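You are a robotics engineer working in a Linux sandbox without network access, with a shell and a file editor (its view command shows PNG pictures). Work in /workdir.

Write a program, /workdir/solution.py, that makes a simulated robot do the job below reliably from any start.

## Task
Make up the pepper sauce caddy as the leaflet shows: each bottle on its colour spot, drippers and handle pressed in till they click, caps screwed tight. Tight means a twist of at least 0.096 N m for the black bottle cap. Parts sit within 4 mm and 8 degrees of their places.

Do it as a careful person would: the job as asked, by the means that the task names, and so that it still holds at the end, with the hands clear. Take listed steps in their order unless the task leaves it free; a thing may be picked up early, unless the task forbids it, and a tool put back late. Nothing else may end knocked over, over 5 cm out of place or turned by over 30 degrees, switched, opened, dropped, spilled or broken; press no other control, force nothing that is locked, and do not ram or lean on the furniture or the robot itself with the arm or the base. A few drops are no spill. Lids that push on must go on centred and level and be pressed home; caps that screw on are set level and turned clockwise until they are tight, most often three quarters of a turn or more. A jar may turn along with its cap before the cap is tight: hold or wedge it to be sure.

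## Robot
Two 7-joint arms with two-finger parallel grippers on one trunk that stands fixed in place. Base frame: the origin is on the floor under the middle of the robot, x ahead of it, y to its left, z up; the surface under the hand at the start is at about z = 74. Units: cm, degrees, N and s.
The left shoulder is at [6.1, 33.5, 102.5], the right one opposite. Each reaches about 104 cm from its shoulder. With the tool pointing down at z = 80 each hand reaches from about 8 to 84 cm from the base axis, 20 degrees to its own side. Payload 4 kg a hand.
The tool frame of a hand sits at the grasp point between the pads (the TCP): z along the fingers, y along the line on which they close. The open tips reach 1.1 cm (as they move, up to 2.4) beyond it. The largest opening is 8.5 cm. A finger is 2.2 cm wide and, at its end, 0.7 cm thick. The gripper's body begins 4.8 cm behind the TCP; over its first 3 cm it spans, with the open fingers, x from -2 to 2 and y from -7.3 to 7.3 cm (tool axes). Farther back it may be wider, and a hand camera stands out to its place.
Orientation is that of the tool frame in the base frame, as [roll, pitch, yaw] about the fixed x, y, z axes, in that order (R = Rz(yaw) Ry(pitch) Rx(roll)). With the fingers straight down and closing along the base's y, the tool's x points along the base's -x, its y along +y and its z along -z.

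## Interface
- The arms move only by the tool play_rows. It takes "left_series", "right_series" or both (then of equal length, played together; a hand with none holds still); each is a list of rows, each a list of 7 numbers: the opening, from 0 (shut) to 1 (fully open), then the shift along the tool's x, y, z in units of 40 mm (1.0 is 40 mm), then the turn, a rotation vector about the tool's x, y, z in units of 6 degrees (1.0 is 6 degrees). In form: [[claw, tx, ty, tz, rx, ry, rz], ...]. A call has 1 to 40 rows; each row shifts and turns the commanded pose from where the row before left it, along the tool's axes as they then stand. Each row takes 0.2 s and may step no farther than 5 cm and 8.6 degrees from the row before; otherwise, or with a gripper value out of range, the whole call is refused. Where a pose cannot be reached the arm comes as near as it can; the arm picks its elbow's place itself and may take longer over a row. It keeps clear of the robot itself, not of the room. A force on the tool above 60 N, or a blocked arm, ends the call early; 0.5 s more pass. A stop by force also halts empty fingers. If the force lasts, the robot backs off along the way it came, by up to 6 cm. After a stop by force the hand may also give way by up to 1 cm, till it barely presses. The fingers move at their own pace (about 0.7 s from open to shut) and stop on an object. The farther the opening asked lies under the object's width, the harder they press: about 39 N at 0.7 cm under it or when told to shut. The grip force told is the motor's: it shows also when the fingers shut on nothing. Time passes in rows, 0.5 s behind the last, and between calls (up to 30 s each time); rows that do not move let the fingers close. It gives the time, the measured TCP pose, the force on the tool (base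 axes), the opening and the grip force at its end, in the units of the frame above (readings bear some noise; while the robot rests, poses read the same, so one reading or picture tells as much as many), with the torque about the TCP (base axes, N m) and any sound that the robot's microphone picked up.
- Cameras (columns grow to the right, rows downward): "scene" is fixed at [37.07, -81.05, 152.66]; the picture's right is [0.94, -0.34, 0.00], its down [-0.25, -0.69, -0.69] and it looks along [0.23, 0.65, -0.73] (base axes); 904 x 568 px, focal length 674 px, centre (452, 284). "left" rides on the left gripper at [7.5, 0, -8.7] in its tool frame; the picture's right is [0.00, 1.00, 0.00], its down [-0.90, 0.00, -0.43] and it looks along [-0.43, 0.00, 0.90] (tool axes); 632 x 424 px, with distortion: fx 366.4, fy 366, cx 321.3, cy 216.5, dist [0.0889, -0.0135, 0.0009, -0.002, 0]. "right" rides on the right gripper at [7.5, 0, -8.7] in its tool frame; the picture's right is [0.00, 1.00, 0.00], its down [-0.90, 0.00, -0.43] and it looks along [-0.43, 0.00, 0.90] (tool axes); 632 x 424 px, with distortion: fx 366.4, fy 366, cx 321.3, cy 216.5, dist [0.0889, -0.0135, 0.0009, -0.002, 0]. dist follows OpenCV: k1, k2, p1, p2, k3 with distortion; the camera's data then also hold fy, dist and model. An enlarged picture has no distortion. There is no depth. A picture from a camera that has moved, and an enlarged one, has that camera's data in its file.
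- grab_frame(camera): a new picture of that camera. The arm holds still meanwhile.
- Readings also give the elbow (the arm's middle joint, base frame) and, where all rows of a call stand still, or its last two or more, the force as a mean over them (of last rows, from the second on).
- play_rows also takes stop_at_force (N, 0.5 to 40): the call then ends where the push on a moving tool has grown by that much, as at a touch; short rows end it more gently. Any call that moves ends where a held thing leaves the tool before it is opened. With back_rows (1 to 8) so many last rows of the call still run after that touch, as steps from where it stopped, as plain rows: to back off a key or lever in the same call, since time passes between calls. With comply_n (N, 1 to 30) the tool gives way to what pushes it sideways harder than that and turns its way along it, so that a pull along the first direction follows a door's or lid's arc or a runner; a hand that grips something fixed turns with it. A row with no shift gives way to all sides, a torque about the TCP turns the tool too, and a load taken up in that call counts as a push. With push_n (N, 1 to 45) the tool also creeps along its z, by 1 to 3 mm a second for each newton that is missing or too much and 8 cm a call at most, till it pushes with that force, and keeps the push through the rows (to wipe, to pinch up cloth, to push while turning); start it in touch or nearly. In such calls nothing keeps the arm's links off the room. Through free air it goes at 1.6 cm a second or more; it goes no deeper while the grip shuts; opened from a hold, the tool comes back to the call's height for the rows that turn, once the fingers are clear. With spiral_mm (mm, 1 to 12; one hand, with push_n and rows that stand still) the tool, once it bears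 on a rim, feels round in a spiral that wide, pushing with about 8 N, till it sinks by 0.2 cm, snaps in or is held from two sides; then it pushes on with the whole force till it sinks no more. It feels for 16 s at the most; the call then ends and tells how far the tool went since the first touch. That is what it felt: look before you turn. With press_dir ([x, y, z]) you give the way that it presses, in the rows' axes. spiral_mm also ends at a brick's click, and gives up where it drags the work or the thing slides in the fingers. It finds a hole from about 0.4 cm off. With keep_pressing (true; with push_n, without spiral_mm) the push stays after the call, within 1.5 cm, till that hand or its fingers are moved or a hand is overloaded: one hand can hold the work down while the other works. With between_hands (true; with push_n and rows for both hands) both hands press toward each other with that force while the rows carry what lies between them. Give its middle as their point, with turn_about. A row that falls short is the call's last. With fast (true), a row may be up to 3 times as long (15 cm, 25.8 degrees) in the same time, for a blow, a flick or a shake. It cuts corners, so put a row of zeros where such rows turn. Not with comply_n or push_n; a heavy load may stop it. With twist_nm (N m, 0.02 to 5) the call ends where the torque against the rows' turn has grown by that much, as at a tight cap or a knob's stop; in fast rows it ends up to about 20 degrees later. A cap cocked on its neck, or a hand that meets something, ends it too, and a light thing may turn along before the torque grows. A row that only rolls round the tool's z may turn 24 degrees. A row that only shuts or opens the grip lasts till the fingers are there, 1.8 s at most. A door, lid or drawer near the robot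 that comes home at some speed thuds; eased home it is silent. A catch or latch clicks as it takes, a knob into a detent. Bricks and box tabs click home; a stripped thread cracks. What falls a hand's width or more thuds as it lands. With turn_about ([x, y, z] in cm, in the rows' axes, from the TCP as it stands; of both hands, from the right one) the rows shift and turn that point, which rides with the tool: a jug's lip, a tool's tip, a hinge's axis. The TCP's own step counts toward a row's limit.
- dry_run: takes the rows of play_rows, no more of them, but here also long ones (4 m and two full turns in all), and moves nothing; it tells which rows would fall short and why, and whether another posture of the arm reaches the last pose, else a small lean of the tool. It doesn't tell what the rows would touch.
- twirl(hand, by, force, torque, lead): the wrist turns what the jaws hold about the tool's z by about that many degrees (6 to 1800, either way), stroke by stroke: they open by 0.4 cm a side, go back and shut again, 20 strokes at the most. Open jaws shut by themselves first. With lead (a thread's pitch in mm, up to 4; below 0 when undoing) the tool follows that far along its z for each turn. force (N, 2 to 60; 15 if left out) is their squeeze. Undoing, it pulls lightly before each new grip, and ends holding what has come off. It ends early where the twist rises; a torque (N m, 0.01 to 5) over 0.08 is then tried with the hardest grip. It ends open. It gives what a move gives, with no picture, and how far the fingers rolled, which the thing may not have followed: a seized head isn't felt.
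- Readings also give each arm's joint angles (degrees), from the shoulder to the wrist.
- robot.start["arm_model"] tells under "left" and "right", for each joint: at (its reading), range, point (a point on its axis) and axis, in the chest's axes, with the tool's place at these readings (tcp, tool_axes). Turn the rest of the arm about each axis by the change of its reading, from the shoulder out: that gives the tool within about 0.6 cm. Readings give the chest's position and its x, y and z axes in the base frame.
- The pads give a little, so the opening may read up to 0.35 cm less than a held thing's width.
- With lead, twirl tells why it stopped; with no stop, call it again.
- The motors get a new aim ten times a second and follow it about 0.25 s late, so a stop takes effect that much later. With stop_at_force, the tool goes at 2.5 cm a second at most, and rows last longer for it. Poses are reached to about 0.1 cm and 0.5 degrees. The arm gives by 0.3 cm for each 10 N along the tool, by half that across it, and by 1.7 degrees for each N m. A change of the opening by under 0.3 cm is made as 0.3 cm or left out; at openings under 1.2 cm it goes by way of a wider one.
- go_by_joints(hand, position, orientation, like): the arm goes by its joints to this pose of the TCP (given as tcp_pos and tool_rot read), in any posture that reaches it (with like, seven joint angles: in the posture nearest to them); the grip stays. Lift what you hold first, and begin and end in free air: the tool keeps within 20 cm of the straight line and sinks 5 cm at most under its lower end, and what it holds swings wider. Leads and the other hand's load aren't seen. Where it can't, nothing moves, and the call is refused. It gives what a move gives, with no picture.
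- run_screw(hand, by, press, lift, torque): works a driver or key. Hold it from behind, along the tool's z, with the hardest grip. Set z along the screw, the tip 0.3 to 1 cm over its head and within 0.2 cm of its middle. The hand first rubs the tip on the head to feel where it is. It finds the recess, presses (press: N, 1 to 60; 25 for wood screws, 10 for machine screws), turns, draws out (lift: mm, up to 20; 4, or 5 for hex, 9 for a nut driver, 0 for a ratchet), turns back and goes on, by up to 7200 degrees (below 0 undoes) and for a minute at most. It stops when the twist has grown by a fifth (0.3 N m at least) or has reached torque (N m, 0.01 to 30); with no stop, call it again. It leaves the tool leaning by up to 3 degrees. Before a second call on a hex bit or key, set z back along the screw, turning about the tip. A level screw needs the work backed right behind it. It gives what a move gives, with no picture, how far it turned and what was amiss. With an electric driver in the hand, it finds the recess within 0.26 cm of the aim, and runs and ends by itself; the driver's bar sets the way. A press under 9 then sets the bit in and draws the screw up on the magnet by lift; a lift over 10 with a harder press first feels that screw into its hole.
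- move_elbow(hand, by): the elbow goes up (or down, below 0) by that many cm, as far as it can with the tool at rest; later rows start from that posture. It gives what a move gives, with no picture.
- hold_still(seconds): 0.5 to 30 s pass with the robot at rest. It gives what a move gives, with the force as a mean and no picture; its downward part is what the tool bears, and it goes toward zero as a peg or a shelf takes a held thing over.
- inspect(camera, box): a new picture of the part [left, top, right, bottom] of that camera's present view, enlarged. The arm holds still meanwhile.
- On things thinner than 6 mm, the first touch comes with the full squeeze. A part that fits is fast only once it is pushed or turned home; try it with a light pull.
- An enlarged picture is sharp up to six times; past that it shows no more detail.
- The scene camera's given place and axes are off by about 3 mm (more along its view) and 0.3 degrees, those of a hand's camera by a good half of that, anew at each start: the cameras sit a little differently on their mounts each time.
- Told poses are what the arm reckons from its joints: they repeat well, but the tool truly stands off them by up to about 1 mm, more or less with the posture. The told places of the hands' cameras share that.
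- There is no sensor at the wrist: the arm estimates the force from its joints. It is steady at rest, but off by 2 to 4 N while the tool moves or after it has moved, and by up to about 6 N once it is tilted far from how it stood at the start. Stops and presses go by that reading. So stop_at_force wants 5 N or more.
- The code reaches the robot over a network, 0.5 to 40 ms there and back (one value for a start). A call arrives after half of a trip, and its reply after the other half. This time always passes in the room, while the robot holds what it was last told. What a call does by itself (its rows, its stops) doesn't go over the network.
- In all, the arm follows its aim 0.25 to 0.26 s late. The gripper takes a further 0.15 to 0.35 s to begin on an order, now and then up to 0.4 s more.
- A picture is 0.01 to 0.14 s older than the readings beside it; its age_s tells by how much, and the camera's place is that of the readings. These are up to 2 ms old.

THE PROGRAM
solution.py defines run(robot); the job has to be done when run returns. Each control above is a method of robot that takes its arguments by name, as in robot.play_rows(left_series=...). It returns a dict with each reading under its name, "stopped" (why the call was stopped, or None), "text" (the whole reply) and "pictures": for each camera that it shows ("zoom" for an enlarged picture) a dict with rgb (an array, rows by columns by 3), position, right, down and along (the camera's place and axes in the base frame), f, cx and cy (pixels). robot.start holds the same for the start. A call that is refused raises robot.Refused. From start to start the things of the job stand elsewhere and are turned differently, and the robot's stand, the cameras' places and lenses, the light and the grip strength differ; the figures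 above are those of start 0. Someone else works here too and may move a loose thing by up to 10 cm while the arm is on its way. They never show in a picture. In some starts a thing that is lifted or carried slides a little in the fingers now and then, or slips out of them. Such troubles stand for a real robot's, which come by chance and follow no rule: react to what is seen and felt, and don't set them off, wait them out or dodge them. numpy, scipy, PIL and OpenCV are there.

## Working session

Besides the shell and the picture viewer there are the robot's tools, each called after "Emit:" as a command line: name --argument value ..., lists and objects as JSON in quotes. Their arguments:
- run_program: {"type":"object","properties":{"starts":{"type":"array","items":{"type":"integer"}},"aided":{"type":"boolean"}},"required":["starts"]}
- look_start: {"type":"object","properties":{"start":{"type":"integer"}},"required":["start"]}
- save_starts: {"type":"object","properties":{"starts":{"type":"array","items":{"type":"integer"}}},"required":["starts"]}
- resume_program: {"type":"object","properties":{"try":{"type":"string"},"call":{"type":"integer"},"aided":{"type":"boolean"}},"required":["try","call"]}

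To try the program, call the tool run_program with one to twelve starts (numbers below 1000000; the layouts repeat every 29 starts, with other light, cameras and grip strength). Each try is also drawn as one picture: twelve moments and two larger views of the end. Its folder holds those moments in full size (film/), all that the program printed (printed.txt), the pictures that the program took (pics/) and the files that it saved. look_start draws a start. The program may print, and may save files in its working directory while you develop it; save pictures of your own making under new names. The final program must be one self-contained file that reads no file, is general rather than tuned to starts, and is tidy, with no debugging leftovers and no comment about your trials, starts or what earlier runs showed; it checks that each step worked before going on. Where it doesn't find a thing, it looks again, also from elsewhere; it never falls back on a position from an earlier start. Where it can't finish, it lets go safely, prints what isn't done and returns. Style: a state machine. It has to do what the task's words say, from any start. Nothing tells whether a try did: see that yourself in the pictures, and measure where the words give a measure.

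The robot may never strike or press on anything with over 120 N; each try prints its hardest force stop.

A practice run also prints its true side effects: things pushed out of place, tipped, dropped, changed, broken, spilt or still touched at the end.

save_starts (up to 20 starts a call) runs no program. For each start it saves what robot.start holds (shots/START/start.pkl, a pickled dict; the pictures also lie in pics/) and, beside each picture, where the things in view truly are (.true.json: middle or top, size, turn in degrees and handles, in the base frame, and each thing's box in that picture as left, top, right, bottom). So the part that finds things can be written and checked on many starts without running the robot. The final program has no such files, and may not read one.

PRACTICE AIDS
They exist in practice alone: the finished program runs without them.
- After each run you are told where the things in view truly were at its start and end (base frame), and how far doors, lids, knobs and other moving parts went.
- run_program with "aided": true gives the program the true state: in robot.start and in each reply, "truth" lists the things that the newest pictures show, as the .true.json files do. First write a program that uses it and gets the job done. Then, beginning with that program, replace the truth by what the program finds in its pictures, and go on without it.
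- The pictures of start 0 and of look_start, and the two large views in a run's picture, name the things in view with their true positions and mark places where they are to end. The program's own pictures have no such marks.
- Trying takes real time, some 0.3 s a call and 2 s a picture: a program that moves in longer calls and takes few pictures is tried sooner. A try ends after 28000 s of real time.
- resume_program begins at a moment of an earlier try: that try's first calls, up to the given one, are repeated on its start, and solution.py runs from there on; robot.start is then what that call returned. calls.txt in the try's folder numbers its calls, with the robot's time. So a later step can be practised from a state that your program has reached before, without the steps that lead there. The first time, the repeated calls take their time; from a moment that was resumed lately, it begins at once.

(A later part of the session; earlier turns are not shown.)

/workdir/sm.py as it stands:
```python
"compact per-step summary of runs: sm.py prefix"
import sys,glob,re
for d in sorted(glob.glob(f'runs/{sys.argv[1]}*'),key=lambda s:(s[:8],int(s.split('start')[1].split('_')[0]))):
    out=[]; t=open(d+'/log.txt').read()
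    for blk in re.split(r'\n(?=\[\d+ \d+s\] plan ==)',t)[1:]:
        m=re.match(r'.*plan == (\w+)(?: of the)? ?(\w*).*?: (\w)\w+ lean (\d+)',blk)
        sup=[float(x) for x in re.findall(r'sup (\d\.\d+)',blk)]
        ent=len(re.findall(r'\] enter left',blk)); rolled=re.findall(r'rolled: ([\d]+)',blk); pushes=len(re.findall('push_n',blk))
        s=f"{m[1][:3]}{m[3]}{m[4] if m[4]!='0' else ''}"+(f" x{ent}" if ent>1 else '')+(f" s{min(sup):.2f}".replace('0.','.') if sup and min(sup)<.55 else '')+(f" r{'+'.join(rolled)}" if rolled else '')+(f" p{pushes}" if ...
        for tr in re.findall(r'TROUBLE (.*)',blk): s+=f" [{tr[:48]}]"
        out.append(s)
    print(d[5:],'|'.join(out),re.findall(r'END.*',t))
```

Emit:
run_program --starts '[406,407,408,409,410,411,412,413,414,415,416,417]' --aided true

```text
start 406: the program ran to its end; ended at 934 s after 481 calls; force stops 0; side effects: none; picture: runs/034_start406/film.png
truly, at the start (base frame, cm): gift caddy middle [51.1, -21.5, 76.6], turned -168.0 degrees; long pale divider middle [73.3, 18.0, 76.6], turned -86.0 degrees; short dark divider middle [77.8, 18.3, 76.6], turned -86.0 degrees; red sauce bottle middle [52.6, 28.5, 79.6], turned -19.0 degrees; yellow sauce bottle middle [60.7, 28.6, 79.6], turned 17.0 degrees; green sauce bottle middle [58.2, 16.8, 79.6], turned -74.0 degrees; brown sauce bottle middle [63.6, -2.3, 79.6], turned 6.0 degrees; white dripper middle [79.2, -44.6, 75.0], turned 40.0 degrees; black bottle cap middle [74.2, -26.8, 75.6], turned 90.0 degrees; white dripper middle [65.8, -20.3, 75.0], turned -119.0 degrees; black bottle cap middle [58.2, -40.7, 75.6], turned 31.0 degrees; white dripper middle [76.8, -21.2, 75.0], turned -129.0 degrees; black bottle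 cap middle [58.8, -47.2, 75.6], turned -39.0 degrees; white dripper middle [59.1, -35.4, 75.0], turned -75.0 degrees; black bottle cap middle [71.0, -12.3, 75.6], turned 70.0 degrees; caddy handle middle [82.3, 18.6, 82.3], turned -86.0 degrees
truly, at the end (base frame, cm): gift caddy middle [41.6, -10.0, 76.6], turned 160.0 degrees; long pale divider middle [41.5, -10.0, 77.0], turned 160.0 degrees; short dark divider middle [41.5, -10.0, 77.0], turned -110.0 degrees; red sauce bottle middle [44.9, -8.3, 80.4], turned -112.0 degrees; yellow sauce bottle middle [40.0, -6.6, 80.4], turned -22.0 degrees; green sauce bottle middle [43.1, -13.3, 80.4], turned -110.0 degrees; brown sauce bottle middle [38.2, -11.5, 80.4], turned -21.0 degrees; black bottle cap middle [44.9, -8.3, 86.0], turned 98.0 degrees; black bottle cap middle [38.2, -11.5, 86.0], turned 40.0 degrees; black bottle cap middle [40.0, -6.6, 86.0], turned 12.0 degrees; black bottle cap middle [43.1, -13.3, 86.0], turned 66.0 degrees; caddy handle middle [41.6, -10.0, 82.8], turned 160.0 degrees; dripper rack middle [65.0, -37.0, 74.6], turned -90.0 degrees
Trouble: the fingers closed to 1.3 cm on the dripper

start 407: the program ran to its end; ended at 926 s after 478 calls; force stops 0; side effects: none; picture: runs/034_start407/film.png
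truly, at the start (base frame, cm): gift caddy middle [53.3, -12.7, 76.6], turned 180.0 degrees; long pale divider middle [63.3, 13.5, 76.6], turned -89.0 degrees; short dark divider middle [67.8, 13.6, 76.6], turned -89.0 degrees; red sauce bottle middle [54.7, 35.0, 79.6], turned -77.0 degrees; yellow sauce bottle middle [80.3, 8.3, 79.6], turned -142.0 degrees; green sauce bottle middle [78.3, 0.8, 79.6], turned -85.0 degrees; brown sauce bottle middle [53.6, 5.6, 79.6], turned -116.0 degrees; white dripper middle [60.2, -52.0, 75.0], turned 72.0 degrees; black bottle cap middle [77.3, -18.3, 75.6], turned 11.0 degrees; white dripper middle [72.2, -17.0, 75.0], turned 42.0 degrees; black bottle cap middle [54.7, -27.3, 75.6], turned 143.0 degrees; white dripper middle [84.7, -42.4, 75.0], turned -61.0 degrees; black bottle cap middle [67.5, -3.0, 75.6], turned 103.0 degrees; white dripper middle [72.0, -51.5, 75.0], turned -124.0 degrees; black bottle cap middle [78.4, -27.6, 75.6], turned 154.0 degrees; caddy handle middle [72.3, 13.7, 82.3], turned -89.0 degrees
truly, at the end (base frame, cm): gift caddy middle [45.6, -6.1, 76.6], turned 156.0 degrees; long pale divider middle [45.5, -6.2, 77.0], turned 156.0 degrees; short dark divider middle [45.5, -6.1, 77.0], turned -114.0 degrees; red sauce bottle middle [49.0, -4.7, 80.4], turned -116.0 degrees; yellow sauce bottle middle [44.2, -2.7, 80.4], turned 65.0 degrees; green sauce bottle middle [47.0, -9.8, 80.4], turned 154.0 degrees; brown sauce bottle middle [42.1, -7.5, 80.4], turned 155.0 degrees; black bottle cap middle [44.2, -2.7, 86.0], turned 33.0 degrees; black bottle cap middle [42.1, -7.5, 86.0], turned 162.0 degrees; black bottle cap middle [47.0, -9.8, 86.0], turned 76.0 degrees; black bottle cap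 middle [49.0, -4.7, 86.0], turned 175.0 degrees; caddy handle middle [45.6, -6.1, 82.8], turned -24.0 degrees

start 408: the program ran to its end; ended at 881 s after 470 calls; force stops 0; side effects: none; picture: runs/034_start408/film.png
truly, at the start (base frame, cm): gift caddy middle [64.3, -8.7, 76.6], turned 179.0 degrees; long pale divider middle [63.3, 26.6, 76.6], turned -96.0 degrees; short dark divider middle [67.8, 26.2, 76.6], turned -96.0 degrees; red sauce bottle middle [69.5, 9.0, 79.6], turned -96.0 degrees; yellow sauce bottle middle [44.7, 8.3, 79.6], turned 136.0 degrees; green sauce bottle middle [54.7, 7.7, 79.6], turned 13.0 degrees; brown sauce bottle middle [55.7, 44.5, 79.6], turned -106.0 degrees; white dripper middle [69.9, 2.7, 75.0], turned 97.0 degrees; black bottle cap middle [58.3, -41.5, 75.6], turned -154.0 degrees; white dripper middle [38.4, -39.2, 75.0], turned 157.0 degrees; black bottle cap middle [52.6, 0.9, 75.6], turned -80.0 degrees; white dripper middle [77.0, -44.6, 75.0], turned 66.0 degrees; black bottle cap middle [54.0, -27.9, 75.6], turned -65.0 degrees; white dripper middle [51.9, -18.8, 75.0], turned -136.0 degrees; black bottle cap middle [46.5, -20.6, 75.6], turned 157.0 degrees; caddy handle middle [72.3, 25.7, 82.3], turned -96.0 degrees
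truly, at the end (base frame, cm): gift caddy middle [44.4, -6.4, 76.6], turned 134.0 degrees; long pale divider middle [44.4, -6.4, 77.0], turned -46.0 degrees; short dark divider middle [44.4, -6.3, 77.0], turned -136.0 degrees; red sauce bottle middle [48.2, -6.4, 80.4], turned -138.0 degrees; yellow sauce bottle middle [44.6, -2.6, 80.4], turned 133.0 degrees; green sauce bottle middle [44.3, -10.1, 80.4], turned -48.0 degrees; brown sauce bottle middle [40.7, -6.3, 80.4], turned -137.0 degrees; black bottle cap middle [48.2, -6.4, 86.0], turned -52.0 degrees; black bottle cap middle [40.7, -6.3, 86.0], turned -97.0 degrees; black bottle cap middle [44.3, -10.1, 86.0], turned -54.0 degrees; black bottle cap middle [44.6, -2.6, 86.0], turned -145.0 degrees; caddy handle middle [44.4, -6.4, 82.8], turned 134.0 degrees

start 409: the program ran to its end; ended at 907 s after 476 calls; force stops 0; side effects: none; picture: runs/034_start409/film.png
truly, at the start (base frame, cm): gift caddy middle [64.2, -2.0, 76.6], turned -115.0 degrees; long pale divider middle [56.7, 20.6, 76.6], turned -57.0 degrees; short dark divider middle [60.5, 23.0, 76.6], turned -57.0 degrees; red sauce bottle middle [39.9, 5.1, 79.6], turned 14.0 degrees; yellow sauce bottle middle [59.4, 44.5, 79.6], turned 40.0 degrees; green sauce bottle middle [52.2, -17.6, 79.6], turned 74.0 degrees; brown sauce bottle middle [31.2, 26.4, 79.6], turned -105.0 degrees; white dripper middle [59.9, -18.6, 75.0], turned 122.0 degrees; black bottle cap middle [46.2, -43.1, 75.6], turned 126.0 degrees; white dripper middle [51.5, -8.4, 75.0], turned -159.0 degrees; black bottle cap middle [72.2, -25.3, 75.6], turned -165.0 degrees; white dripper middle [73.5, -37.5, 75.0], turned 4.0 degrees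; black bottle cap middle [74.3, -32.7, 75.6], turned -177.0 degrees; black bottle cap middle [58.5, -50.7, 75.6], turned 93.0 degrees; caddy handle middle [64.2, 25.5, 82.3], turned -57.0 degrees; dripper rack middle [60.0, -32.0, 74.6], turned -90.0 degrees
truly, at the end (base frame, cm): gift caddy middle [54.4, 1.7, 76.6], turned 157.0 degrees; long pale divider middle [54.3, 1.7, 77.0], turned -23.0 degrees; short dark divider middle [54.3, 1.7, 77.0], turned -113.0 degrees; red sauce bottle middle [57.9, 3.0, 80.4], turned -25.0 degrees; yellow sauce bottle middle [52.9, 5.1, 80.4], turned -24.0 degrees; green sauce bottle middle [55.8, -1.7, 80.4], turned 66.0 degrees; brown sauce bottle middle [50.9, 0.2, 80.4], turned -114.0 degrees; black bottle cap middle [57.9, 3.0, 86.0], turned 148.0 degrees; black bottle cap middle [50.9, 0.2, 86.0], turned -160.0 degrees; black bottle cap middle [55.8, -1.7, 86.0], turned -154.0 degrees; black bottle cap middle [52.9, 5.1, 86.0], turned 142.0 degrees; caddy handle middle [54.4, 1.7, 82.8], turned -23.0 degrees

start 410: the program ran to its end; ended at 884 s after 436 calls; force stops 0; side effects: none; picture: runs/034_start410/film.png
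truly, at the start (base frame, cm): gift caddy middle [53.1, 1.9, 76.6], turned -87.0 degrees; long pale divider middle [73.1, 31.4, 76.6], turned -104.0 degrees; short dark divider middle [77.5, 30.3, 76.6], turned -104.0 degrees; red sauce bottle middle [72.9, 15.2, 79.6], turned 12.0 degrees; yellow sauce bottle middle [46.7, 43.5, 79.6], turned 72.0 degrees; green sauce bottle middle [42.6, 23.8, 79.6], turned 12.0 degrees; brown sauce bottle middle [47.8, 32.1, 79.6], turned -72.0 degrees; white dripper middle [70.2, -3.4, 75.0], turned 0.0 degrees; black bottle cap middle [44.2, -11.3, 75.6], turned -117.0 degrees; white dripper middle [73.7, 7.0, 75.0], turned 119.0 degrees; black bottle cap middle [54.2, -11.5, 75.6], turned -21.0 degrees; white dripper middle [59.2, -11.6, 75.0], turned 27.0 degrees; black bottle cap middle [62.9, 6.2, 75.6], turned -107.0 degrees; white dripper middle [75.8, -3.4, 75.0], turned 121.0 degrees; black bottle cap middle [55.8, -33.5, 75.6], turned 36.0 degrees; caddy handle middle [81.8, 29.2, 82.3], turned -104.0 degrees
truly, at the end (base frame, cm): gift caddy middle [53.1, 1.7, 76.6], turned -96.0 degrees; long pale divider middle [53.2, 1.7, 77.0], turned 84.0 degrees; short dark divider middle [53.1, 1.6, 77.0], turned -6.0 degrees; red sauce bottle middle [50.8, 4.4, 80.4], turned -8.0 degrees; yellow sauce bottle middle [50.3, -0.8, 80.4], turned -7.0 degrees; green sauce bottle middle [56.0, 4.0, 80.4], turned -6.0 degrees; brown sauce bottle middle [55.6, -1.2, 80.4], turned -96.0 degrees; white dripper middle [50.3, -0.8, 86.2], turned 24.0 degrees; black bottle cap middle [56.0, 4.0, 86.0], turned -123.0 degrees; white dripper middle [56.0, 4.0, 86.2], turned 96.0 degrees; black bottle cap middle [55.6, -1.2, 86.0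], turned -30.0 degrees; white dripper middle [55.6, -1.2, 86.2], turned 23.0 degrees; black bottle cap middle [50.8, 4.4, 86.0], turned -125.0 degrees; white dripper middle [50.8, 4.4, 86.2], turned 128.0 degrees; black bottle cap middle [50.3, -0.8, 86.0], turned 76.0 degrees; caddy handle middle [53.1, 1.7, 82.8], turned -96.0 degrees
Trouble: the fingers closed to 1.2 cm on the dripper

start 411: the program ran to its end; ended at 954 s after 487 calls; force stops 0; side effects: none; picture: runs/034_start411/film.png
truly, at the start (base frame, cm): gift caddy middle [73.4, -7.3, 76.6], turned -178.0 degrees; long pale divider middle [74.9, 23.2, 76.6], turned -78.0 degrees; short dark divider middle [79.3, 24.1, 76.6], turned -78.0 degrees; red sauce bottle middle [66.7, 8.4, 79.6], turned -124.0 degrees; yellow sauce bottle middle [60.5, 25.6, 79.6], turned -34.0 degrees; green sauce bottle middle [60.3, -1.5, 79.6], turned 13.0 degrees; brown sauce bottle middle [50.0, 6.2, 79.6], turned 170.0 degrees; white dripper middle [53.7, -5.7, 75.0], turned 89.0 degrees; black bottle cap middle [55.9, -26.8, 75.6], turned 10.0 degrees; white dripper middle [63.9, -18.4, 75.0], turned -59.0 degrees; black bottle cap middle [44.5, -38.6, 75.6], turned 124.0 degrees; white dripper middle [50.6, -35.4, 75.0], turned 14.0 degrees; black bottle cap middle [69.0, -18.1, 75.6], turned 138.0 degrees; white dripper middle [75.1, -31.3, 75.0], turned 58.0 degrees; black bottle cap middle [78.1, -45.0, 75.6], turned -32.0 degrees; caddy handle middle [83.7, 25.0, 82.3], turned -78.0 degrees
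truly, at the end (base frame, cm): gift caddy middle [44.0, -8.1, 76.6], turned 75.0 degrees; long pale divider middle [43.9, -8.1, 77.0], turned -105.0 degrees; short dark divider middle [44.0, -8.0, 77.0], turned -15.0 degrees; red sauce bottle middle [45.9, -11.4, 80.4], turned 164.0 degrees; yellow sauce bottle middle [47.4, -6.3, 80.4], turned -106.0 degrees; green sauce bottle middle [40.8, -9.9, 80.4], turned -16.0 degrees; brown sauce bottle middle [42.1, -4.9, 80.4], turned 164.0 degrees; black bottle cap middle [42.1, -4.9, 86.0], turned 25.0 degrees; black bottle cap middle [47.4, -6.3, 86.0], turned 167.0 degrees; black bottle cap middle [40.8, -9.9, 86.0], turned 135.0 degrees; black bottle cap middle [45.9, -11.4, 86.0], turned -64.0 degrees; caddy handle middle [44.0, -8.1, 82.8], turned -105.0 degrees
Trouble: the fingers closed to 1.3 cm on the dripper

start 412: the program ran to its end; ended at 878 s after 443 calls; force stops 0; side effects: none; picture: runs/034_start412/film.png
truly, at the start (base frame, cm): gift caddy middle [52.5, -10.8, 76.6], turned -177.0 degrees; long pale divider middle [64.5, 27.6, 76.6], turned -118.0 degrees; short dark divider middle [68.4, 25.5, 76.6], turned -118.0 degrees; red sauce bottle middle [50.4, 17.6, 79.6], turned 7.0 degrees; yellow sauce bottle middle [65.4, 3.2, 79.6], turned -70.0 degrees; green sauce bottle middle [87.2, 16.9, 79.6], turned -128.0 degrees; brown sauce bottle middle [51.7, 25.1, 79.6], turned 102.0 degrees; white dripper middle [76.7, -9.9, 75.0], turned 86.0 degrees; black bottle cap middle [56.5, -37.7, 75.6], turned 14.0 degrees; white dripper middle [59.1, -20.5, 75.0], turned 21.0 degrees; black bottle cap middle [60.0, -45.5, 75.6], turned -100.0 degrees; white dripper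 middle [74.3, -4.9, 75.0], turned 91.0 degrees; black bottle cap middle [66.1, -9.4, 75.6], turned -92.0 degrees; white dripper middle [56.2, -31.2, 75.0], turned -71.0 degrees; black bottle cap middle [43.3, -42.9, 75.6], turned -43.0 degrees; caddy handle middle [72.4, 23.4, 82.3], turned -118.0 degrees
truly, at the end (base frame, cm): gift caddy middle [45.3, -6.3, 76.6], turned 154.0 degrees; long pale divider middle [45.2, -6.4, 77.0], turned 154.0 degrees; short dark divider middle [45.2, -6.3, 77.0], turned 64.0 degrees; red sauce bottle middle [48.7, -5.1, 80.4], turned -27.0 degrees; yellow sauce bottle middle [44.1, -2.8, 80.4], turned -117.0 degrees; green sauce bottle middle [46.5, -9.8, 80.4], turned -117.0 degrees; brown sauce bottle middle [41.7, -7.6, 80.4], turned 64.0 degrees; black bottle cap middle [46.5, -9.8, 86.0], turned 17.0 degrees; black bottle cap middle [44.1, -2.8, 86.0], turned -87.0 degrees; black bottle cap middle [41.7, -7.6, 86.0], turned -106.0 degrees; black bottle cap middle [48.7, -5.1, 86.0], turned -27.0 degrees; caddy handle middle [45.3, -6.3, 82.8], turned 154.0 degrees

start 413: the program ran to its end; ended at 873 s after 443 calls; force stops 0; side effects: none; picture: runs/034_start413/film.png
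truly, at the start (base frame, cm): gift caddy middle [48.1, 5.1, 76.6], turned -55.0 degrees; long pale divider middle [53.9, 29.6, 76.6], turned -99.0 degrees; short dark divider middle [58.3, 28.9, 76.6], turned -99.0 degrees; red sauce bottle middle [76.4, 11.2, 79.6], turned -98.0 degrees; yellow sauce bottle middle [81.3, 23.3, 79.6], turned 150.0 degrees; green sauce bottle middle [43.3, 21.4, 79.6], turned 6.0 degrees; brown sauce bottle middle [69.5, -8.5, 79.6], turned -72.0 degrees; white dripper middle [39.4, -33.5, 75.0], turned -119.0 degrees; black bottle cap middle [41.8, -9.7, 75.6], turned -105.0 degrees; white dripper middle [67.5, -23.9, 75.0], turned -117.0 degrees; black bottle cap middle [73.0, -15.8, 75.6], turned 79.0 degrees; white dripper middle [38.1, -26.4, 75.0], turned -46.0 degrees; black bottle cap middle [62.5, 0.6, 75.6], turned 27.0 degrees; white dripper middle [44.1, -37.5, 75.0], turned 167.0 degrees; black bottle cap middle [70.4, -1.8, 75.6], turned -161.0 degrees; caddy handle middle [62.8, 28.3, 82.3], turned -99.0 degrees
truly, at the end (base frame, cm): gift caddy middle [48.5, 5.3, 76.6], turned -64.0 degrees; long pale divider middle [48.6, 5.4, 77.0], turned 116.0 degrees; short dark divider middle [48.6, 5.3, 77.0], turned -154.0 degrees; red sauce bottle middle [45.0, 6.6, 80.4], turned -66.0 degrees; yellow sauce bottle middle [47.3, 1.9, 80.4], turned 114.0 degrees; green sauce bottle middle [49.7, 8.8, 80.4], turned -64.0 degrees; brown sauce bottle middle [52.0, 4.1, 80.4], turned -66.0 degrees; black bottle cap middle [49.7, 8.8, 86.0], turned -94.0 degrees; black bottle cap middle [47.3, 1.9, 86.0], turned 100.0 degrees; black bottle cap middle [52.0, 4.1, 86.0], turned 38.0 degrees; black bottle cap middle [45.0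, 6.6, 86.0], turned -151.0 degrees; caddy handle middle [48.5, 5.3, 82.8], turned -64.0 degrees

start 414: the program ran to its end; ended at 907 s after 460 calls; force stops 0; side effects: none; picture: runs/034_start414/film.png
truly, at the start (base frame, cm): gift caddy middle [65.7, -4.6, 76.6], turned -42.0 degrees; long pale divider middle [67.1, 22.1, 76.6], turned -86.0 degrees; short dark divider middle [71.6, 22.4, 76.6], turned -86.0 degrees; red sauce bottle middle [55.7, 37.2, 79.6], turned 97.0 degrees; yellow sauce bottle middle [41.7, 24.5, 79.6], turned 87.0 degrees; green sauce bottle middle [49.5, 6.8, 79.6], turned 161.0 degrees; brown sauce bottle middle [44.1, -2.8, 79.6], turned -78.0 degrees; white dripper middle [43.7, -43.1, 75.0], turned 115.0 degrees; black bottle cap middle [41.3, -22.0, 75.6], turned -106.0 degrees; white dripper middle [66.9, -18.7, 75.0], turned 165.0 degrees; black bottle cap middle [49.5, -9.8, 75.6], turned 176.0 degrees; white dripper middle [65.9, -32.8, 75.0], turned -136.0 degrees; black bottle cap middle [70.1, -37.6, 75.6], turned 94.0 degrees; white dripper middle [73.4, -20.1, 75.0], turned 67.0 degrees; black bottle cap middle [57.3, -18.8, 75.6], turned 87.0 degrees; caddy handle middle [76.1, 22.8, 82.3], turned -86.0 degrees
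truly, at the end (base frame, cm): gift caddy middle [35.9, 11.8, 76.6], turned -47.0 degrees; long pale divider middle [36.0, 11.9, 77.0], turned -47.0 degrees; short dark divider middle [36.0, 11.8, 77.0], turned -137.0 degrees; red sauce bottle middle [32.3, 11.8, 80.4], turned 42.0 degrees; yellow sauce bottle middle [35.9, 8.1, 80.4], turned 42.0 degrees; green sauce bottle middle [36.1, 15.5, 80.4], turned 133.0 degrees; brown sauce bottle middle [39.7, 11.8, 80.4], turned -47.0 degrees; black bottle cap middle [32.3, 11.8, 86.0], turned -79.0 degrees; black bottle cap middle [39.7, 11.8, 86.0], turned -169.0 degrees; black bottle cap middle [35.9, 8.1, 86.0], turned 153.0 degrees; black bottle cap middle [36.1, 15.5, 86.0], turned 115.0 degrees; caddy handle middle [35.9, 11.8, 82.8], turned 133.0 degrees

start 415: the program ran to its end; ended at 931 s after 461 calls; force stops 0; side effects: none; picture: runs/034_start415/film.png
truly, at the start (base frame, cm): gift caddy middle [46.1, 17.2, 76.6], turned 79.0 degrees; long pale divider middle [63.3, 12.0, 76.6], turned -53.0 degrees; short dark divider middle [66.8, 14.8, 76.6], turned -53.0 degrees; red sauce bottle middle [55.3, 31.0, 79.6], turned 159.0 degrees; yellow sauce bottle middle [82.9, 20.4, 79.6], turned -153.0 degrees; green sauce bottle middle [83.6, 3.7, 79.6], turned -72.0 degrees; brown sauce bottle middle [44.9, 44.3, 79.6], turned 101.0 degrees; white dripper middle [76.0, -8.5, 75.0], turned -74.0 degrees; black bottle cap middle [73.1, -14.9, 75.6], turned -92.0 degrees; white dripper middle [68.4, -3.7, 75.0], turned -45.0 degrees; black bottle cap middle [79.8, -16.3, 75.6], turned 99.0 degrees; white dripper middle [75.6, -29.5, 75.0], turned 33.0 degrees; black bottle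 cap middle [57.9, -38.8, 75.6], turned 4.0 degrees; white dripper middle [70.1, -42.2, 75.0], turned 163.0 degrees; black bottle cap middle [56.5, -8.9, 75.6], turned 35.0 degrees; caddy handle middle [70.4, 17.5, 82.3], turned -53.0 degrees
truly, at the end (base frame, cm): gift caddy middle [42.0, 9.9, 76.6], turned 29.0 degrees; long pale divider middle [41.9, 9.9, 77.0], turned -151.0 degrees; short dark divider middle [42.0, 9.9, 77.0], turned -61.0 degrees; red sauce bottle middle [41.0, 6.3, 80.4], turned 118.0 degrees; yellow sauce bottle middle [45.6, 8.9, 80.4], turned -152.0 degrees; green sauce bottle middle [38.4, 10.9, 80.4], turned -62.0 degrees; brown sauce bottle middle [43.0, 13.5, 80.4], turned 28.0 degrees; black bottle cap middle [45.6, 8.9, 86.0], turned -62.0 degrees; black bottle cap middle [41.0, 6.3, 86.0], turned 146.0 degrees; black bottle cap middle [38.4, 10.9, 86.0], turned 33.0 degrees; black bottle cap middle [43.0, 13.5, 86.0], turned 33.0 degrees; caddy handle middle [42.0, 9.9, 82.8], turned 29.0 degrees
Trouble: the red bottle slipped out of the fingers

start 416: the program ran to its end; ended at 863 s after 433 calls; force stops 0; side effects: none; picture: runs/034_start416/film.png
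truly, at the start (base frame, cm): gift caddy middle [44.9, 9.4, 76.6], turned -57.0 degrees; long pale divider middle [73.8, 21.2, 76.6], turned -92.0 degrees; short dark divider middle [78.3, 21.0, 76.6], turned -92.0 degrees; red sauce bottle middle [75.9, 36.4, 79.6], turned 165.0 degrees; yellow sauce bottle middle [53.1, 44.0, 79.6], turned 138.0 degrees; green sauce bottle middle [38.9, 41.4, 79.6], turned -163.0 degrees; brown sauce bottle middle [61.2, 29.8, 79.6], turned -1.0 degrees; white dripper middle [51.8, -28.7, 75.0], turned -180.0 degrees; black bottle cap middle [51.4, -20.4, 75.6], turned 37.0 degrees; white dripper middle [72.1, -26.9, 75.0], turned -2.0 degrees; black bottle cap middle [46.0, -6.9, 75.6], turned -77.0 degrees; white dripper middle [67.3, 13.9, 75.0], turned 137.0 degrees; black bottle cap middle [41.2, -13.0, 75.6], turned 64.0 degrees; white dripper middle [59.1, -3.8, 75.0], turned -120.0 degrees; black bottle cap middle [69.9, -19.4, 75.6], turned 79.0 degrees; caddy handle middle [82.8, 20.9, 82.3], turned -92.0 degrees
truly, at the end (base frame, cm): gift caddy middle [44.9, 9.1, 76.6], turned -75.0 degrees; long pale divider middle [45.0, 9.1, 77.0], turned 105.0 degrees; short dark divider middle [45.0, 9.0, 77.0], turned -165.0 degrees; red sauce bottle middle [41.7, 10.9, 80.4], turned 104.0 degrees; yellow sauce bottle middle [43.2, 5.6, 80.4], turned 104.0 degrees; green sauce bottle middle [46.7, 12.4, 80.4], turned 105.0 degrees; brown sauce bottle middle [48.2, 7.3, 80.4], turned -74.0 degrees; black bottle cap middle [46.7, 12.4, 86.0], turned 51.0 degrees; black bottle cap middle [48.2, 7.3, 86.0], turned -74.0 degrees; white dripper middle [46.7, 12.4, 86.2], turned 107.0 degrees; black bottle cap middle [41.7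, 10.9, 86.0], turned 75.0 degrees; black bottle cap middle [43.2, 5.6, 86.0], turned 108.0 degrees; caddy handle middle [44.9, 9.1, 82.8], turned 106.0 degrees

start 417: the program ran to its end; ended at 889 s after 461 calls; force stops 0; side effects: none; picture: runs/034_start417/film.png
truly, at the start (base frame, cm): gift caddy middle [52.5, -4.4, 76.6], turned -16.0 degrees; long pale divider middle [62.7, 25.6, 76.6], turned -105.0 degrees; short dark divider middle [67.1, 24.4, 76.6], turned -105.0 degrees; red sauce bottle middle [51.0, 34.0, 79.6], turned 44.0 degrees; yellow sauce bottle middle [45.9, 27.3, 79.6], turned -177.0 degrees; green sauce bottle middle [39.2, 14.6, 79.6], turned 132.0 degrees; brown sauce bottle middle [81.8, 27.4, 79.6], turned 74.0 degrees; white dripper middle [50.0, 8.3, 75.0], turned 166.0 degrees; black bottle cap middle [67.7, -25.9, 75.6], turned -45.0 degrees; white dripper middle [67.7, -9.1, 75.0], turned -72.0 degrees; black bottle cap middle [29.9, -35.0, 75.6], turned 174.0 degrees; white dripper middle [67.8, -43.1, 75.0], turned 77.0 degrees; black bottle cap middle [69.4, -31.1, 75.6], turned -6.0 degrees; white dripper middle [47.1, -17.6, 75.0], turned 148.0 degrees; black bottle cap middle [44.2, -35.7, 75.6], turned 22.0 degrees; caddy handle middle [71.4, 23.2, 82.3], turned -105.0 degrees
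truly, at the end (base frame, cm): gift caddy middle [52.7, -4.4, 76.6], turned -23.0 degrees; long pale divider middle [52.8, -4.3, 77.0], turned 157.0 degrees; short dark divider middle [52.8, -4.4, 77.0], turned -113.0 degrees; red sauce bottle middle [49.3, -5.8, 80.4], turned -25.0 degrees; yellow sauce bottle middle [54.2, -7.9, 80.4], turned 155.0 degrees; green sauce bottle middle [51.3, -0.9, 80.4], turned 156.0 degrees; brown sauce bottle middle [56.2, -3.0, 80.4], turned 65.0 degrees; white dripper middle [56.2, -3.0, 86.2], turned 158.0 degrees; black bottle cap middle [56.2, -3.0, 86.0], turned -22.0 degrees; white dripper middle [49.3, -5.8, 86.2], turned -66.0 degrees; black bottle cap middle [49.3, -5.8, 86.0], turned -91.0 degrees; white dripper middle [54.2, -7.9, 86.2], turned 98.0 degrees; black bottle cap middle [51.3, -0.9, 86.0], turned 30.0 degrees; white dripper middle [51.3, -0.9, 86.2], turned 155.0 degrees; black bottle cap middle [54.2, -7.9, 86.0], turned 48.0 degrees; caddy handle middle [52.7, -4.4, 82.8], turned 156.0 degrees
Trouble: the fingers closed to 1.2 cm on the dripper
```

```bash
cd /workdir; python3 sm.py 034 2>&1 | cut -c1-260 | head -60; for s in 406 410 411 417; do echo == $s; grep -n -B9 -A14 "closed to" runs/034_start$s/log.txt | cut -c1-220; done
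```

```text
034_start406 cadl|lonl10 x2|shol|brol12|grel|yell|redl|drir|drir|drir10|drir10 [the fingers closed to 1.3 cm on the dripper ]|drir10|capr r708|capr r693|capr r703|capr r706|hanl20 p3 ['END real 1609 left 0']
034_start407 cadl|lonl|shol10 x2|brol|grel24|yell24|redl|drir|drir|drir|drir20|capr x2 r690|capr r709|capr10 r686|capr10 r703|hanl20 p3 ['END real 1690 left 0']
034_start408 cadl|lonl|shol10|brol|grel|yell|redl12|dril10|dril10|drir10|drir10|capr r702|capr x2 r682|capr r672|capr r672|hanl20 p3 ['END real 1576 left 0']
034_start409 cadl|lonl|shol x2|brol12|grel12|yell|redl|dril|dril10|drir|drir10|capr r699|capr r705|capr r683|capr r701|hanl20 s.54 p3 ['END real 1582 left 0']
034_start410 lonl|shol|brol|grel|yell|redl12|dril10|dril10|dril10 [the fingers closed to 1.2 cm on the dripper ]|drir|drir10|capr r709|capr r691|capr r702|capr r705|hanl20 p3 ['END real 1555 left 0']
034_start411 cadl15|lonl10 x2|shol|brol|grel|yell|redl|dril10|drir|drir [the fingers closed to 1.3 cm on the dripper ]|drir|drir10|capr r707|capr r700|capr r699|capr10 r699|hanl20 p3 ['END real 1726 left 0']
034_start412 cadl|lonl|shol10|brol|grel24|yell|redl|drir|drir|drir10|drir10|capr r713|capr r716|capr s.54 r693|capr r705|hanl20 p3 ['END real 1539 left 0']
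034_start413 lonl|shol10|brol12|grel|yell12|redl12|dril|drir|drir10|drir10|capr x2 r693|capr r705|capr x2 r697|capr10 r694|hanl20 p3 ['END real 1558 left 0']
034_start414 cadr|lonl10 x2|shol10|brol|grel|yell|redl|drir|drir|drir|drir10|capr r697|capr r694|capr r697|capr r700|hanl20 p3 ['END real 1565 left 0']
034_start415 cadl|lonl|shol|brol|grel24|yell24|redl [the red bottle slipped out of the fingers ]|redl|dril10|drir10|drir|drir10|capr r698|capr r704|capr r713|capr10 r706|hanl20 p3 ['END real 1688 left 0']
034_start416 lonl|shol s.52|brol|grel|yell|redl12|dril|dril|drir|drir|capr r696|capr r689|capr r697|capr r690|hanl20 p3 ['END real 1575 left 0']
034_start417 lonl|shol10|brol12|grel|yell|redl|dril|dril|dril10 [the fingers closed to 1.2 cm on the dripper ]|drir|drir10|capr r685|capr r672|capr r702|capr20 x2 r702|hanl20 p3 ['END real 1541 left 0']
== 406
88-[253 358s]    #42 see yellow bottle sup 0.78 [-0.12  0.17 -0.01 -0.   -0.    0.06] true yellow sa d[ 0.02 -0.16  0.01] yaw-0 tilt0
89-[256 363s] enter left [-0.01  0.02  0.11  0.13  0.13  0.1 ] misses 0
90-[257 365s]      play_rows {'stop_at_force': 9} off [-0.02  0.13  0.44] F [-1.5  0.5  1.7] T [-0.15 -0.07 -0.01] w 2.08 | stopped in row 6 (right hand): the force on the tool changed by as much as was asked; the comman
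91-[257 365s] lower left [0.01 0.04 0.12 0.13 0.13 0.1 ] misses 0
92-[258 367s]      play_rows {'push_n': 22.0, 'keep_pressing': True} off [ 0.14  0.02 -0.2 ] F [-4.  -2.  20.3] T [-0.22  0.05  0.04] w 2.08 | None | heard: snap
93-[259 368s] press left [-0.02 -0.01  0.14  0.14 -0.29  0.15] misses 0
94-[262 370s]    #43 see dripper sup 0.80 [-0.14 -0.06 -0.05  0.03 -0.1   0.  ] true white dri d[ 0.02 -0.14  0.06] yaw-36 tilt0
95-[262 370s] plan == dripper of the red bottle: right lean 10 at [ 79.27 -44.62]
96-[265 375s]    #44 see dripper sup 0.84 [-0.08  0.16 -0.09 -0.    0.    0.  ] true white dri d[ 0.   -0.15  0.09] yaw40 tilt0
97:[268 380s] TROUBLE the fingers closed to 1.3 cm on the dripper 
98-[282 404s]     locate 0.27 0.29 0.30 0.30 0.30 0.30 0.27 0.30 0.30 0.30 0.30 0.30 0.30 0.29 0.30 0.30 0.29 0.30 0.33 0.30 0.30
99-[282 404s] search found dripper at [ 78.58 -49.56  75.  ] up [0. 0. 1.] true white dri d[-0.08 -0.14  0.  ] tilt0
100-[282 404s] plan == dripper of the red bottle: right lean 10 at [ 78.58 -49.56]
101-[285 414s]    #45 see dripper sup 0.84 [-0.06  0.06 -0.07 -0.   -0.    0.  ] true white dri d[-0.03 -0.2   0.07] yaw41 tilt0
102-[289 422s] take w 2.05 g 18.8 F [-1.2 -0.9 -2.5]
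103-[292 428s]    #46 load dripper sup 0.75 [ 0.19 -0.19 -0.06 -0.2   0.49 -0.  ] true white dri d[ 0.04 -0.24  0.01] yaw41 tilt2
104-[293 428s]    #47 see red bottle sup 0.82 [-0.08  0.2   0.03 -0.   -0.    0.68] true red sauce d[-0.03 -0.19 -0.02] yaw-1 tilt0
105-[296 433s] enter left [-0.03  0.02  0.07  0.06  0.21  0.04] misses 0
106-[297 435s]      play_rows {'stop_at_force': 9} off [0.07 0.16 0.58] F [-0.7 -1.   1.6] T [0.06 0.   0.12] w 2.05 | stopped in row 6 (right hand): the force on the tool changed by as much as was asked; the commanded p
107-[297 435s] lower left [0.07 0.05 0.12 0.06 0.21 0.04] misses 0
108-[298 437s]      play_rows {'push_n': 22.0, 'keep_pressing': True} off [ 0.13  0.01 -0.2 ] F [-4.  -2.9 20.6] T [ 0.08 -0.14  0.  ] w 2.05 | None | heard: snap
109-[299 438s] press left [ 0.02 -0.   -0.06 -0.37  0.12  0.07] misses 0
110-[302 441s]    #48 see dripper sup 0.79 [-0.08  0.09 -0.05 -0.06 -0.07  0.  ] true white dri d[ 0.09 -0.26  0.03] yaw41 tilt0
111-[302 441s] plan == cap of the brown bottle: right lean 0 at [ 58.26 -40.65]
== 410
67-[187 274s]    #31 load dripper sup 0.81 [-0.04 -0.06 -0.05 -0.1   1.04 -0.  ] true white dri d[-0.21  0.08  0.01] yaw28 tilt1
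68-[188 274s]    #32 see green bottle sup 0.82 [-0.06 -0.01  0.04 -0.   -0.   -0.56] true green sau d[-0.19  0.08 -0.08] yaw-0 tilt0
69-[191 279s] enter left [-0.06  0.01  0.04  0.3   0.14 -0.25] misses 0
70-[192 281s] lower left [-0.03  0.    0.01  0.1  -0.21 -0.25] misses 0
71-[193 283s]      play_rows {'push_n': 22.0, 'keep_pressing': True} off [ 0.16 -0.01  0.28] F [-2.4  3.3 20.6] T [-0.08  0.15 -0.04] w 2.07 | None | heard: snap
72-[194 284s] press left [ 0.03  0.03 -0.12 -0.03 -0.25 -0.17] misses 0
73-[197 287s]    #33 see dripper sup 0.71 [ 0.03 -0.02 -0.09 -0.04 -0.07  0.  ] true white dri d[-0.21  0.11  0.  ] yaw28 tilt0
74-[197 287s] plan == dripper of the yellow bottle: left lean 10 at [70.39 -3.39]
75-[201 292s]    #34 see dripper sup 0.81 [ 0.03 -0.05 -0.   -0.   -0.    0.  ] true white dri d[-0.21  0.04  0.  ] yaw-0 tilt0
76:[204 298s] TROUBLE the fingers closed to 1.2 cm on the dripper 
77-[218 322s]     locate 0.21 0.28 0.27 0.26 0.27 0.21 0.27 0.28 0.22 0.28 0.21 0.21 0.26 0.22 0.21 0.21 0.28 0.28 0.30 0.28 0.28
78-[218 322s] search found dripper at [ 66.09 -11.12  75.  ] up [0. 0. 1.] true white dri d[-0.19  0.12  0.  ] tilt0
79-[218 322s] plan == dripper of the yellow bottle: right lean 0 at [ 66.09 -11.12]
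80-[224 344s]    #35 see dripper sup 0.82 [-0.14  0.31 -0.03  0.   -0.    0.  ] true white dri d[-0.05 -0.19  0.03] yaw1 tilt0
81-[228 352s] take w 2.07 g 26.4 F [-1.4  1.  -2. ]
82-[231 355s]    #36 load dripper sup 0.74 [-0.07  0.03  0.08  0.15  0.73  0.  ] true white dri d[-0.01 -0.1   0.03] yaw1 tilt1
83-[232 355s]    #37 see yellow bottle sup 0.69 [-0.13  0.15 -0.05 -0.    0.   -0.56] true yellow sa d[ 0.04 -0.04  0.01] yaw-0 tilt0
84-[236 361s] enter left [-0.01 -0.01  0.15  0.24  0.25  0.32] misses 0
85-[237 363s] lower left [ 0.05  0.01  0.13  0.24 -0.05  0.33] misses 0
86-[238 365s]      play_rows {'push_n': 22.0, 'keep_pressing': True} off [0.19 0.1  0.54] F [-3.5 -2.7 22.3] T [-0.25 -0.04  0.2 ] w 2.07 | None | heard: snap
87-[239 366s] press left [ 0.04 -0.02 -0.08  0.44 -0.15  0.33] misses 0
88-[242 368s]    #38 see dripper sup 0.77 [ 0.   -0.02 -0.06  0.07  0.04  0.  ] true white dri d[ 0.03 -0.13  0.07] yaw1 tilt0
89-[242 368s] plan == dripper of the red bottle: right lean 10 at [75.95 -3.35]
90-[245 373s]    #39 see dripper sup 0.82 [-0.01  0.1  -0.05 -0.    0.    0.  ] true white dri d[-0.14 -0.15  0.05] yaw31 tilt0
== 411
77-[225 328s]    #37 see green bottle sup 0.71 [ 0.32  0.15 -0.02 -0.    0.   -0.52] true green sau d[-0.23  0.04  0.05] yaw1 tilt0
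78-[228 333s] enter left [-0.   -0.04  0.17  0.12 -0.09 -0.27] misses 0
79-[229 335s]      play_rows {'stop_at_force': 9} off [0.15 0.01 0.64] F [-1.9 -0.6  3.4] T [-0.04 -0.24 -0.07] w 2.13 | stopped in row 7 (right hand): the force on the tool changed by as much as was asked; the commanded
80-[229 335s] lower left [ 0.04 -0.04  0.16 -0.05 -0.19 -0.16] misses 0
81-[230 337s]      play_rows {'push_n': 22.0, 'keep_pressing': True} off [ 0.02  0.07 -0.18] F [-4.5 -2.9 20.8] T [-0.13 -0.24 -0.06] w 2.07 | None | heard: snap
82-[231 338s] press left [-0.01 -0.04  0.12  0.21 -0.04 -0.27] misses 0
83-[234 341s]    #38 see dripper sup 0.78 [-0.16  0.17 -0.05  0.02 -0.13  0.  ] true white dri d[-0.23  0.01  0.11] yaw32 tilt0
84-[234 341s] plan == dripper of the yellow bottle: right lean 0 at [ 50.63 -35.53]
85-[237 345s]    #39 see dripper sup 0.82 [ 0.14  0.07 -0.06  0.   -0.    0.  ] true white dri d[-0.17  0.05  0.06] yaw14 tilt0
86:[240 350s] TROUBLE the fingers closed to 1.3 cm on the dripper 
87-[254 376s]     locate 0.27 0.35 0.34 0.35 0.34 0.35 0.34 0.35 0.35 0.34 0.35 0.35 0.35 0.35 0.35 0.34 0.35 0.35 0.36 0.35 0.35
88-[254 376s] search found dripper at [ 60.23 -35.52  75.  ] up [0. 0. 1.] true white dri d[-0.13  0.12  0.  ] tilt0
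89-[254 376s] plan == dripper of the yellow bottle: right lean 0 at [ 60.23 -35.52]
90-[257 386s]    #40 see dripper sup 0.82 [-0.01 -0.08 -0.04  0.   -0.    0.  ] true white dri d[-0.12  0.2   0.04] yaw12 tilt0
91-[261 393s] take w 2.03 g 30.1 F [ 0.3  0.9 -1.4]
92-[264 397s]    #41 load dripper sup 0.79 [ 0.06  0.21 -0.01 -0.05  0.89 -0.  ] true white dri d[-0.27  0.14  0.05] yaw12 tilt1
93-[265 397s]    #42 see yellow bottle sup 0.72 [ 0.33  0.1   0.    0.    0.   -0.66] true yellow sa d[-0.24  0.1   0.04] yaw1 tilt0
94-[271 405s] enter left [0.04 0.01 0.12 0.15 0.01 0.08] misses 0
95-[272 406s] lower left [ 0.06  0.    0.1   0.15 -0.19  0.08] misses 0
96-[273 408s]      play_rows {'push_n': 22.0, 'keep_pressing': True} off [ 0.28 -0.01  0.45] F [-2.2 -2.  21.8] T [-0.26  0.26  0.12] w 2.03 | None | heard: snap
97-[274 409s] press left [-0.01 -0.06  0.01  0.05  0.01 -0.02] misses 0
98-[277 412s]    #43 see dripper sup 0.82 [-0.04  0.05 -0.05  0.   -0.06  0.  ] true white dri d[-0.18  0.08  0.08] yaw12 tilt0
99-[277 412s] plan == dripper of the red bottle: right lean 10 at [ 75.19 -31.47]
100-[280 416s]    #44 see dripper sup 0.82 [ 0.12 -0.01 -0.04  0.    0.    0.  ] true white dri d[-0.21  0.18  0.04] yaw-32 tilt0
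== 417
65-[194 281s]    #31 load dripper sup 0.70 [ 0.04 -0.21  0.08 -0.18  1.17 -0.  ] true white dri d[-0.08 -0.17  0.06] yaw-32 tilt2
66-[195 281s]    #32 see green bottle sup 0.73 [ 0.17  0.02 -0.04  0.    0.    0.31] true green sau d[-0.1  -0.13  0.08] yaw-1 tilt0
67-[198 286s] enter left [ 0.    0.04  0.13 -0.11 -0.24  0.2 ] misses 0
68-[199 288s] lower left [ 0.04 -0.02  0.1   0.11 -0.25  0.2 ] misses 0
69-[200 290s]      play_rows {'push_n': 22.0, 'keep_pressing': True} off [ 0.09 -0.11  0.5 ] F [ 1.2  4.3 21.3] T [0.   0.57 0.08] w 2.08 | None | heard: snap
70-[201 291s] press left [ 0.01 -0.   -0.11 -0.16 -0.33 -0.1 ] misses 0
71-[205 294s]    #33 see dripper sup 0.82 [-0.02 -0.03 -0.03 -0.08 -0.11  0.  ] true white dri d[-0.09 -0.09  0.11] yaw-32 tilt0
72-[205 294s] plan == dripper of the yellow bottle: left lean 10 at [67.78 -8.96]
73-[208 299s]    #34 see dripper sup 0.85 [ 0.03 -0.06 -0.05 -0.   -0.    0.  ] true white dri d[-0.12 -0.08  0.05] yaw18 tilt0
74:[211 304s] TROUBLE the fingers closed to 1.2 cm on the dripper 
75-[228 330s]     locate 0.27 0.27 0.27 0.27 0.27 0.27 0.28 0.27 0.27 0.26 0.26 0.27 0.27 0.27 0.27 0.28 0.27 0.28 0.30 0.28 0.28
76-[228 330s] search found dripper at [75.47 -7.61 75.  ] up [0. 0. 1.] true white dri d[-0.07 -0.09  0.  ] tilt0
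77-[228 330s] plan == dripper of the yellow bottle: right lean 0 at [ 67.84 -42.93]
78-[231 341s]    #35 see dripper sup 0.86 [-0.01  0.04 -0.03 -0.   -0.    0.  ] true white dri d[-0.03 -0.21  0.03] yaw-13 tilt0
79-[235 348s] take w 2.08 g 27.9 F [1.6 0.  0.8]
80-[238 352s]    #36 load dripper sup 0.79 [-0.03 -0.14 -0.27 -0.24  1.31 -0.  ] true white dri d[ 0.01 -0.21 -0.03] yaw-13 tilt2
81-[239 352s]    #37 see yellow bottle sup 0.78 [-0.26  0.21  0.08 -0.    0.    0.96] true yellow sa d[-0.02 -0.22 -0.04] yaw-0 tilt0
82-[247 360s] enter left [ 0.01  0.08  0.13 -0.3  -0.04  0.45] misses 0
83-[248 362s]      play_rows {'stop_at_force': 9} off [0.02 0.07 0.69] F [-0.3 -0.7  1.9] T [-0.13  0.01 -0.04] w 2.08 | stopped in row 6 (right hand): the force on the tool changed by as much as was asked; the commanded
84-[248 362s] lower left [ 0.03  0.09  0.14 -0.37 -0.17  0.45] misses 0
85-[249 364s]      play_rows {'push_n': 22.0, 'keep_pressing': True} off [ 0.11  0.01 -0.1 ] F [-3.2 -2.3 22. ] T [-0.38  0.25  0.09] w 2.08 | None | heard: snap
86-[250 365s] press left [ 0.05  0.06  0.01 -0.3  -0.04  0.45] misses 0
87-[253 368s]    #38 see dripper sup 0.80 [-0.02  0.02 -0.03 -0.1  -0.03  0.  ] true white dri d[ 0.01 -0.23 -0.01] yaw-12 tilt0
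88-[253 368s] plan == dripper of the red bottle: right lean 10 at [75.47 -7.61]
```

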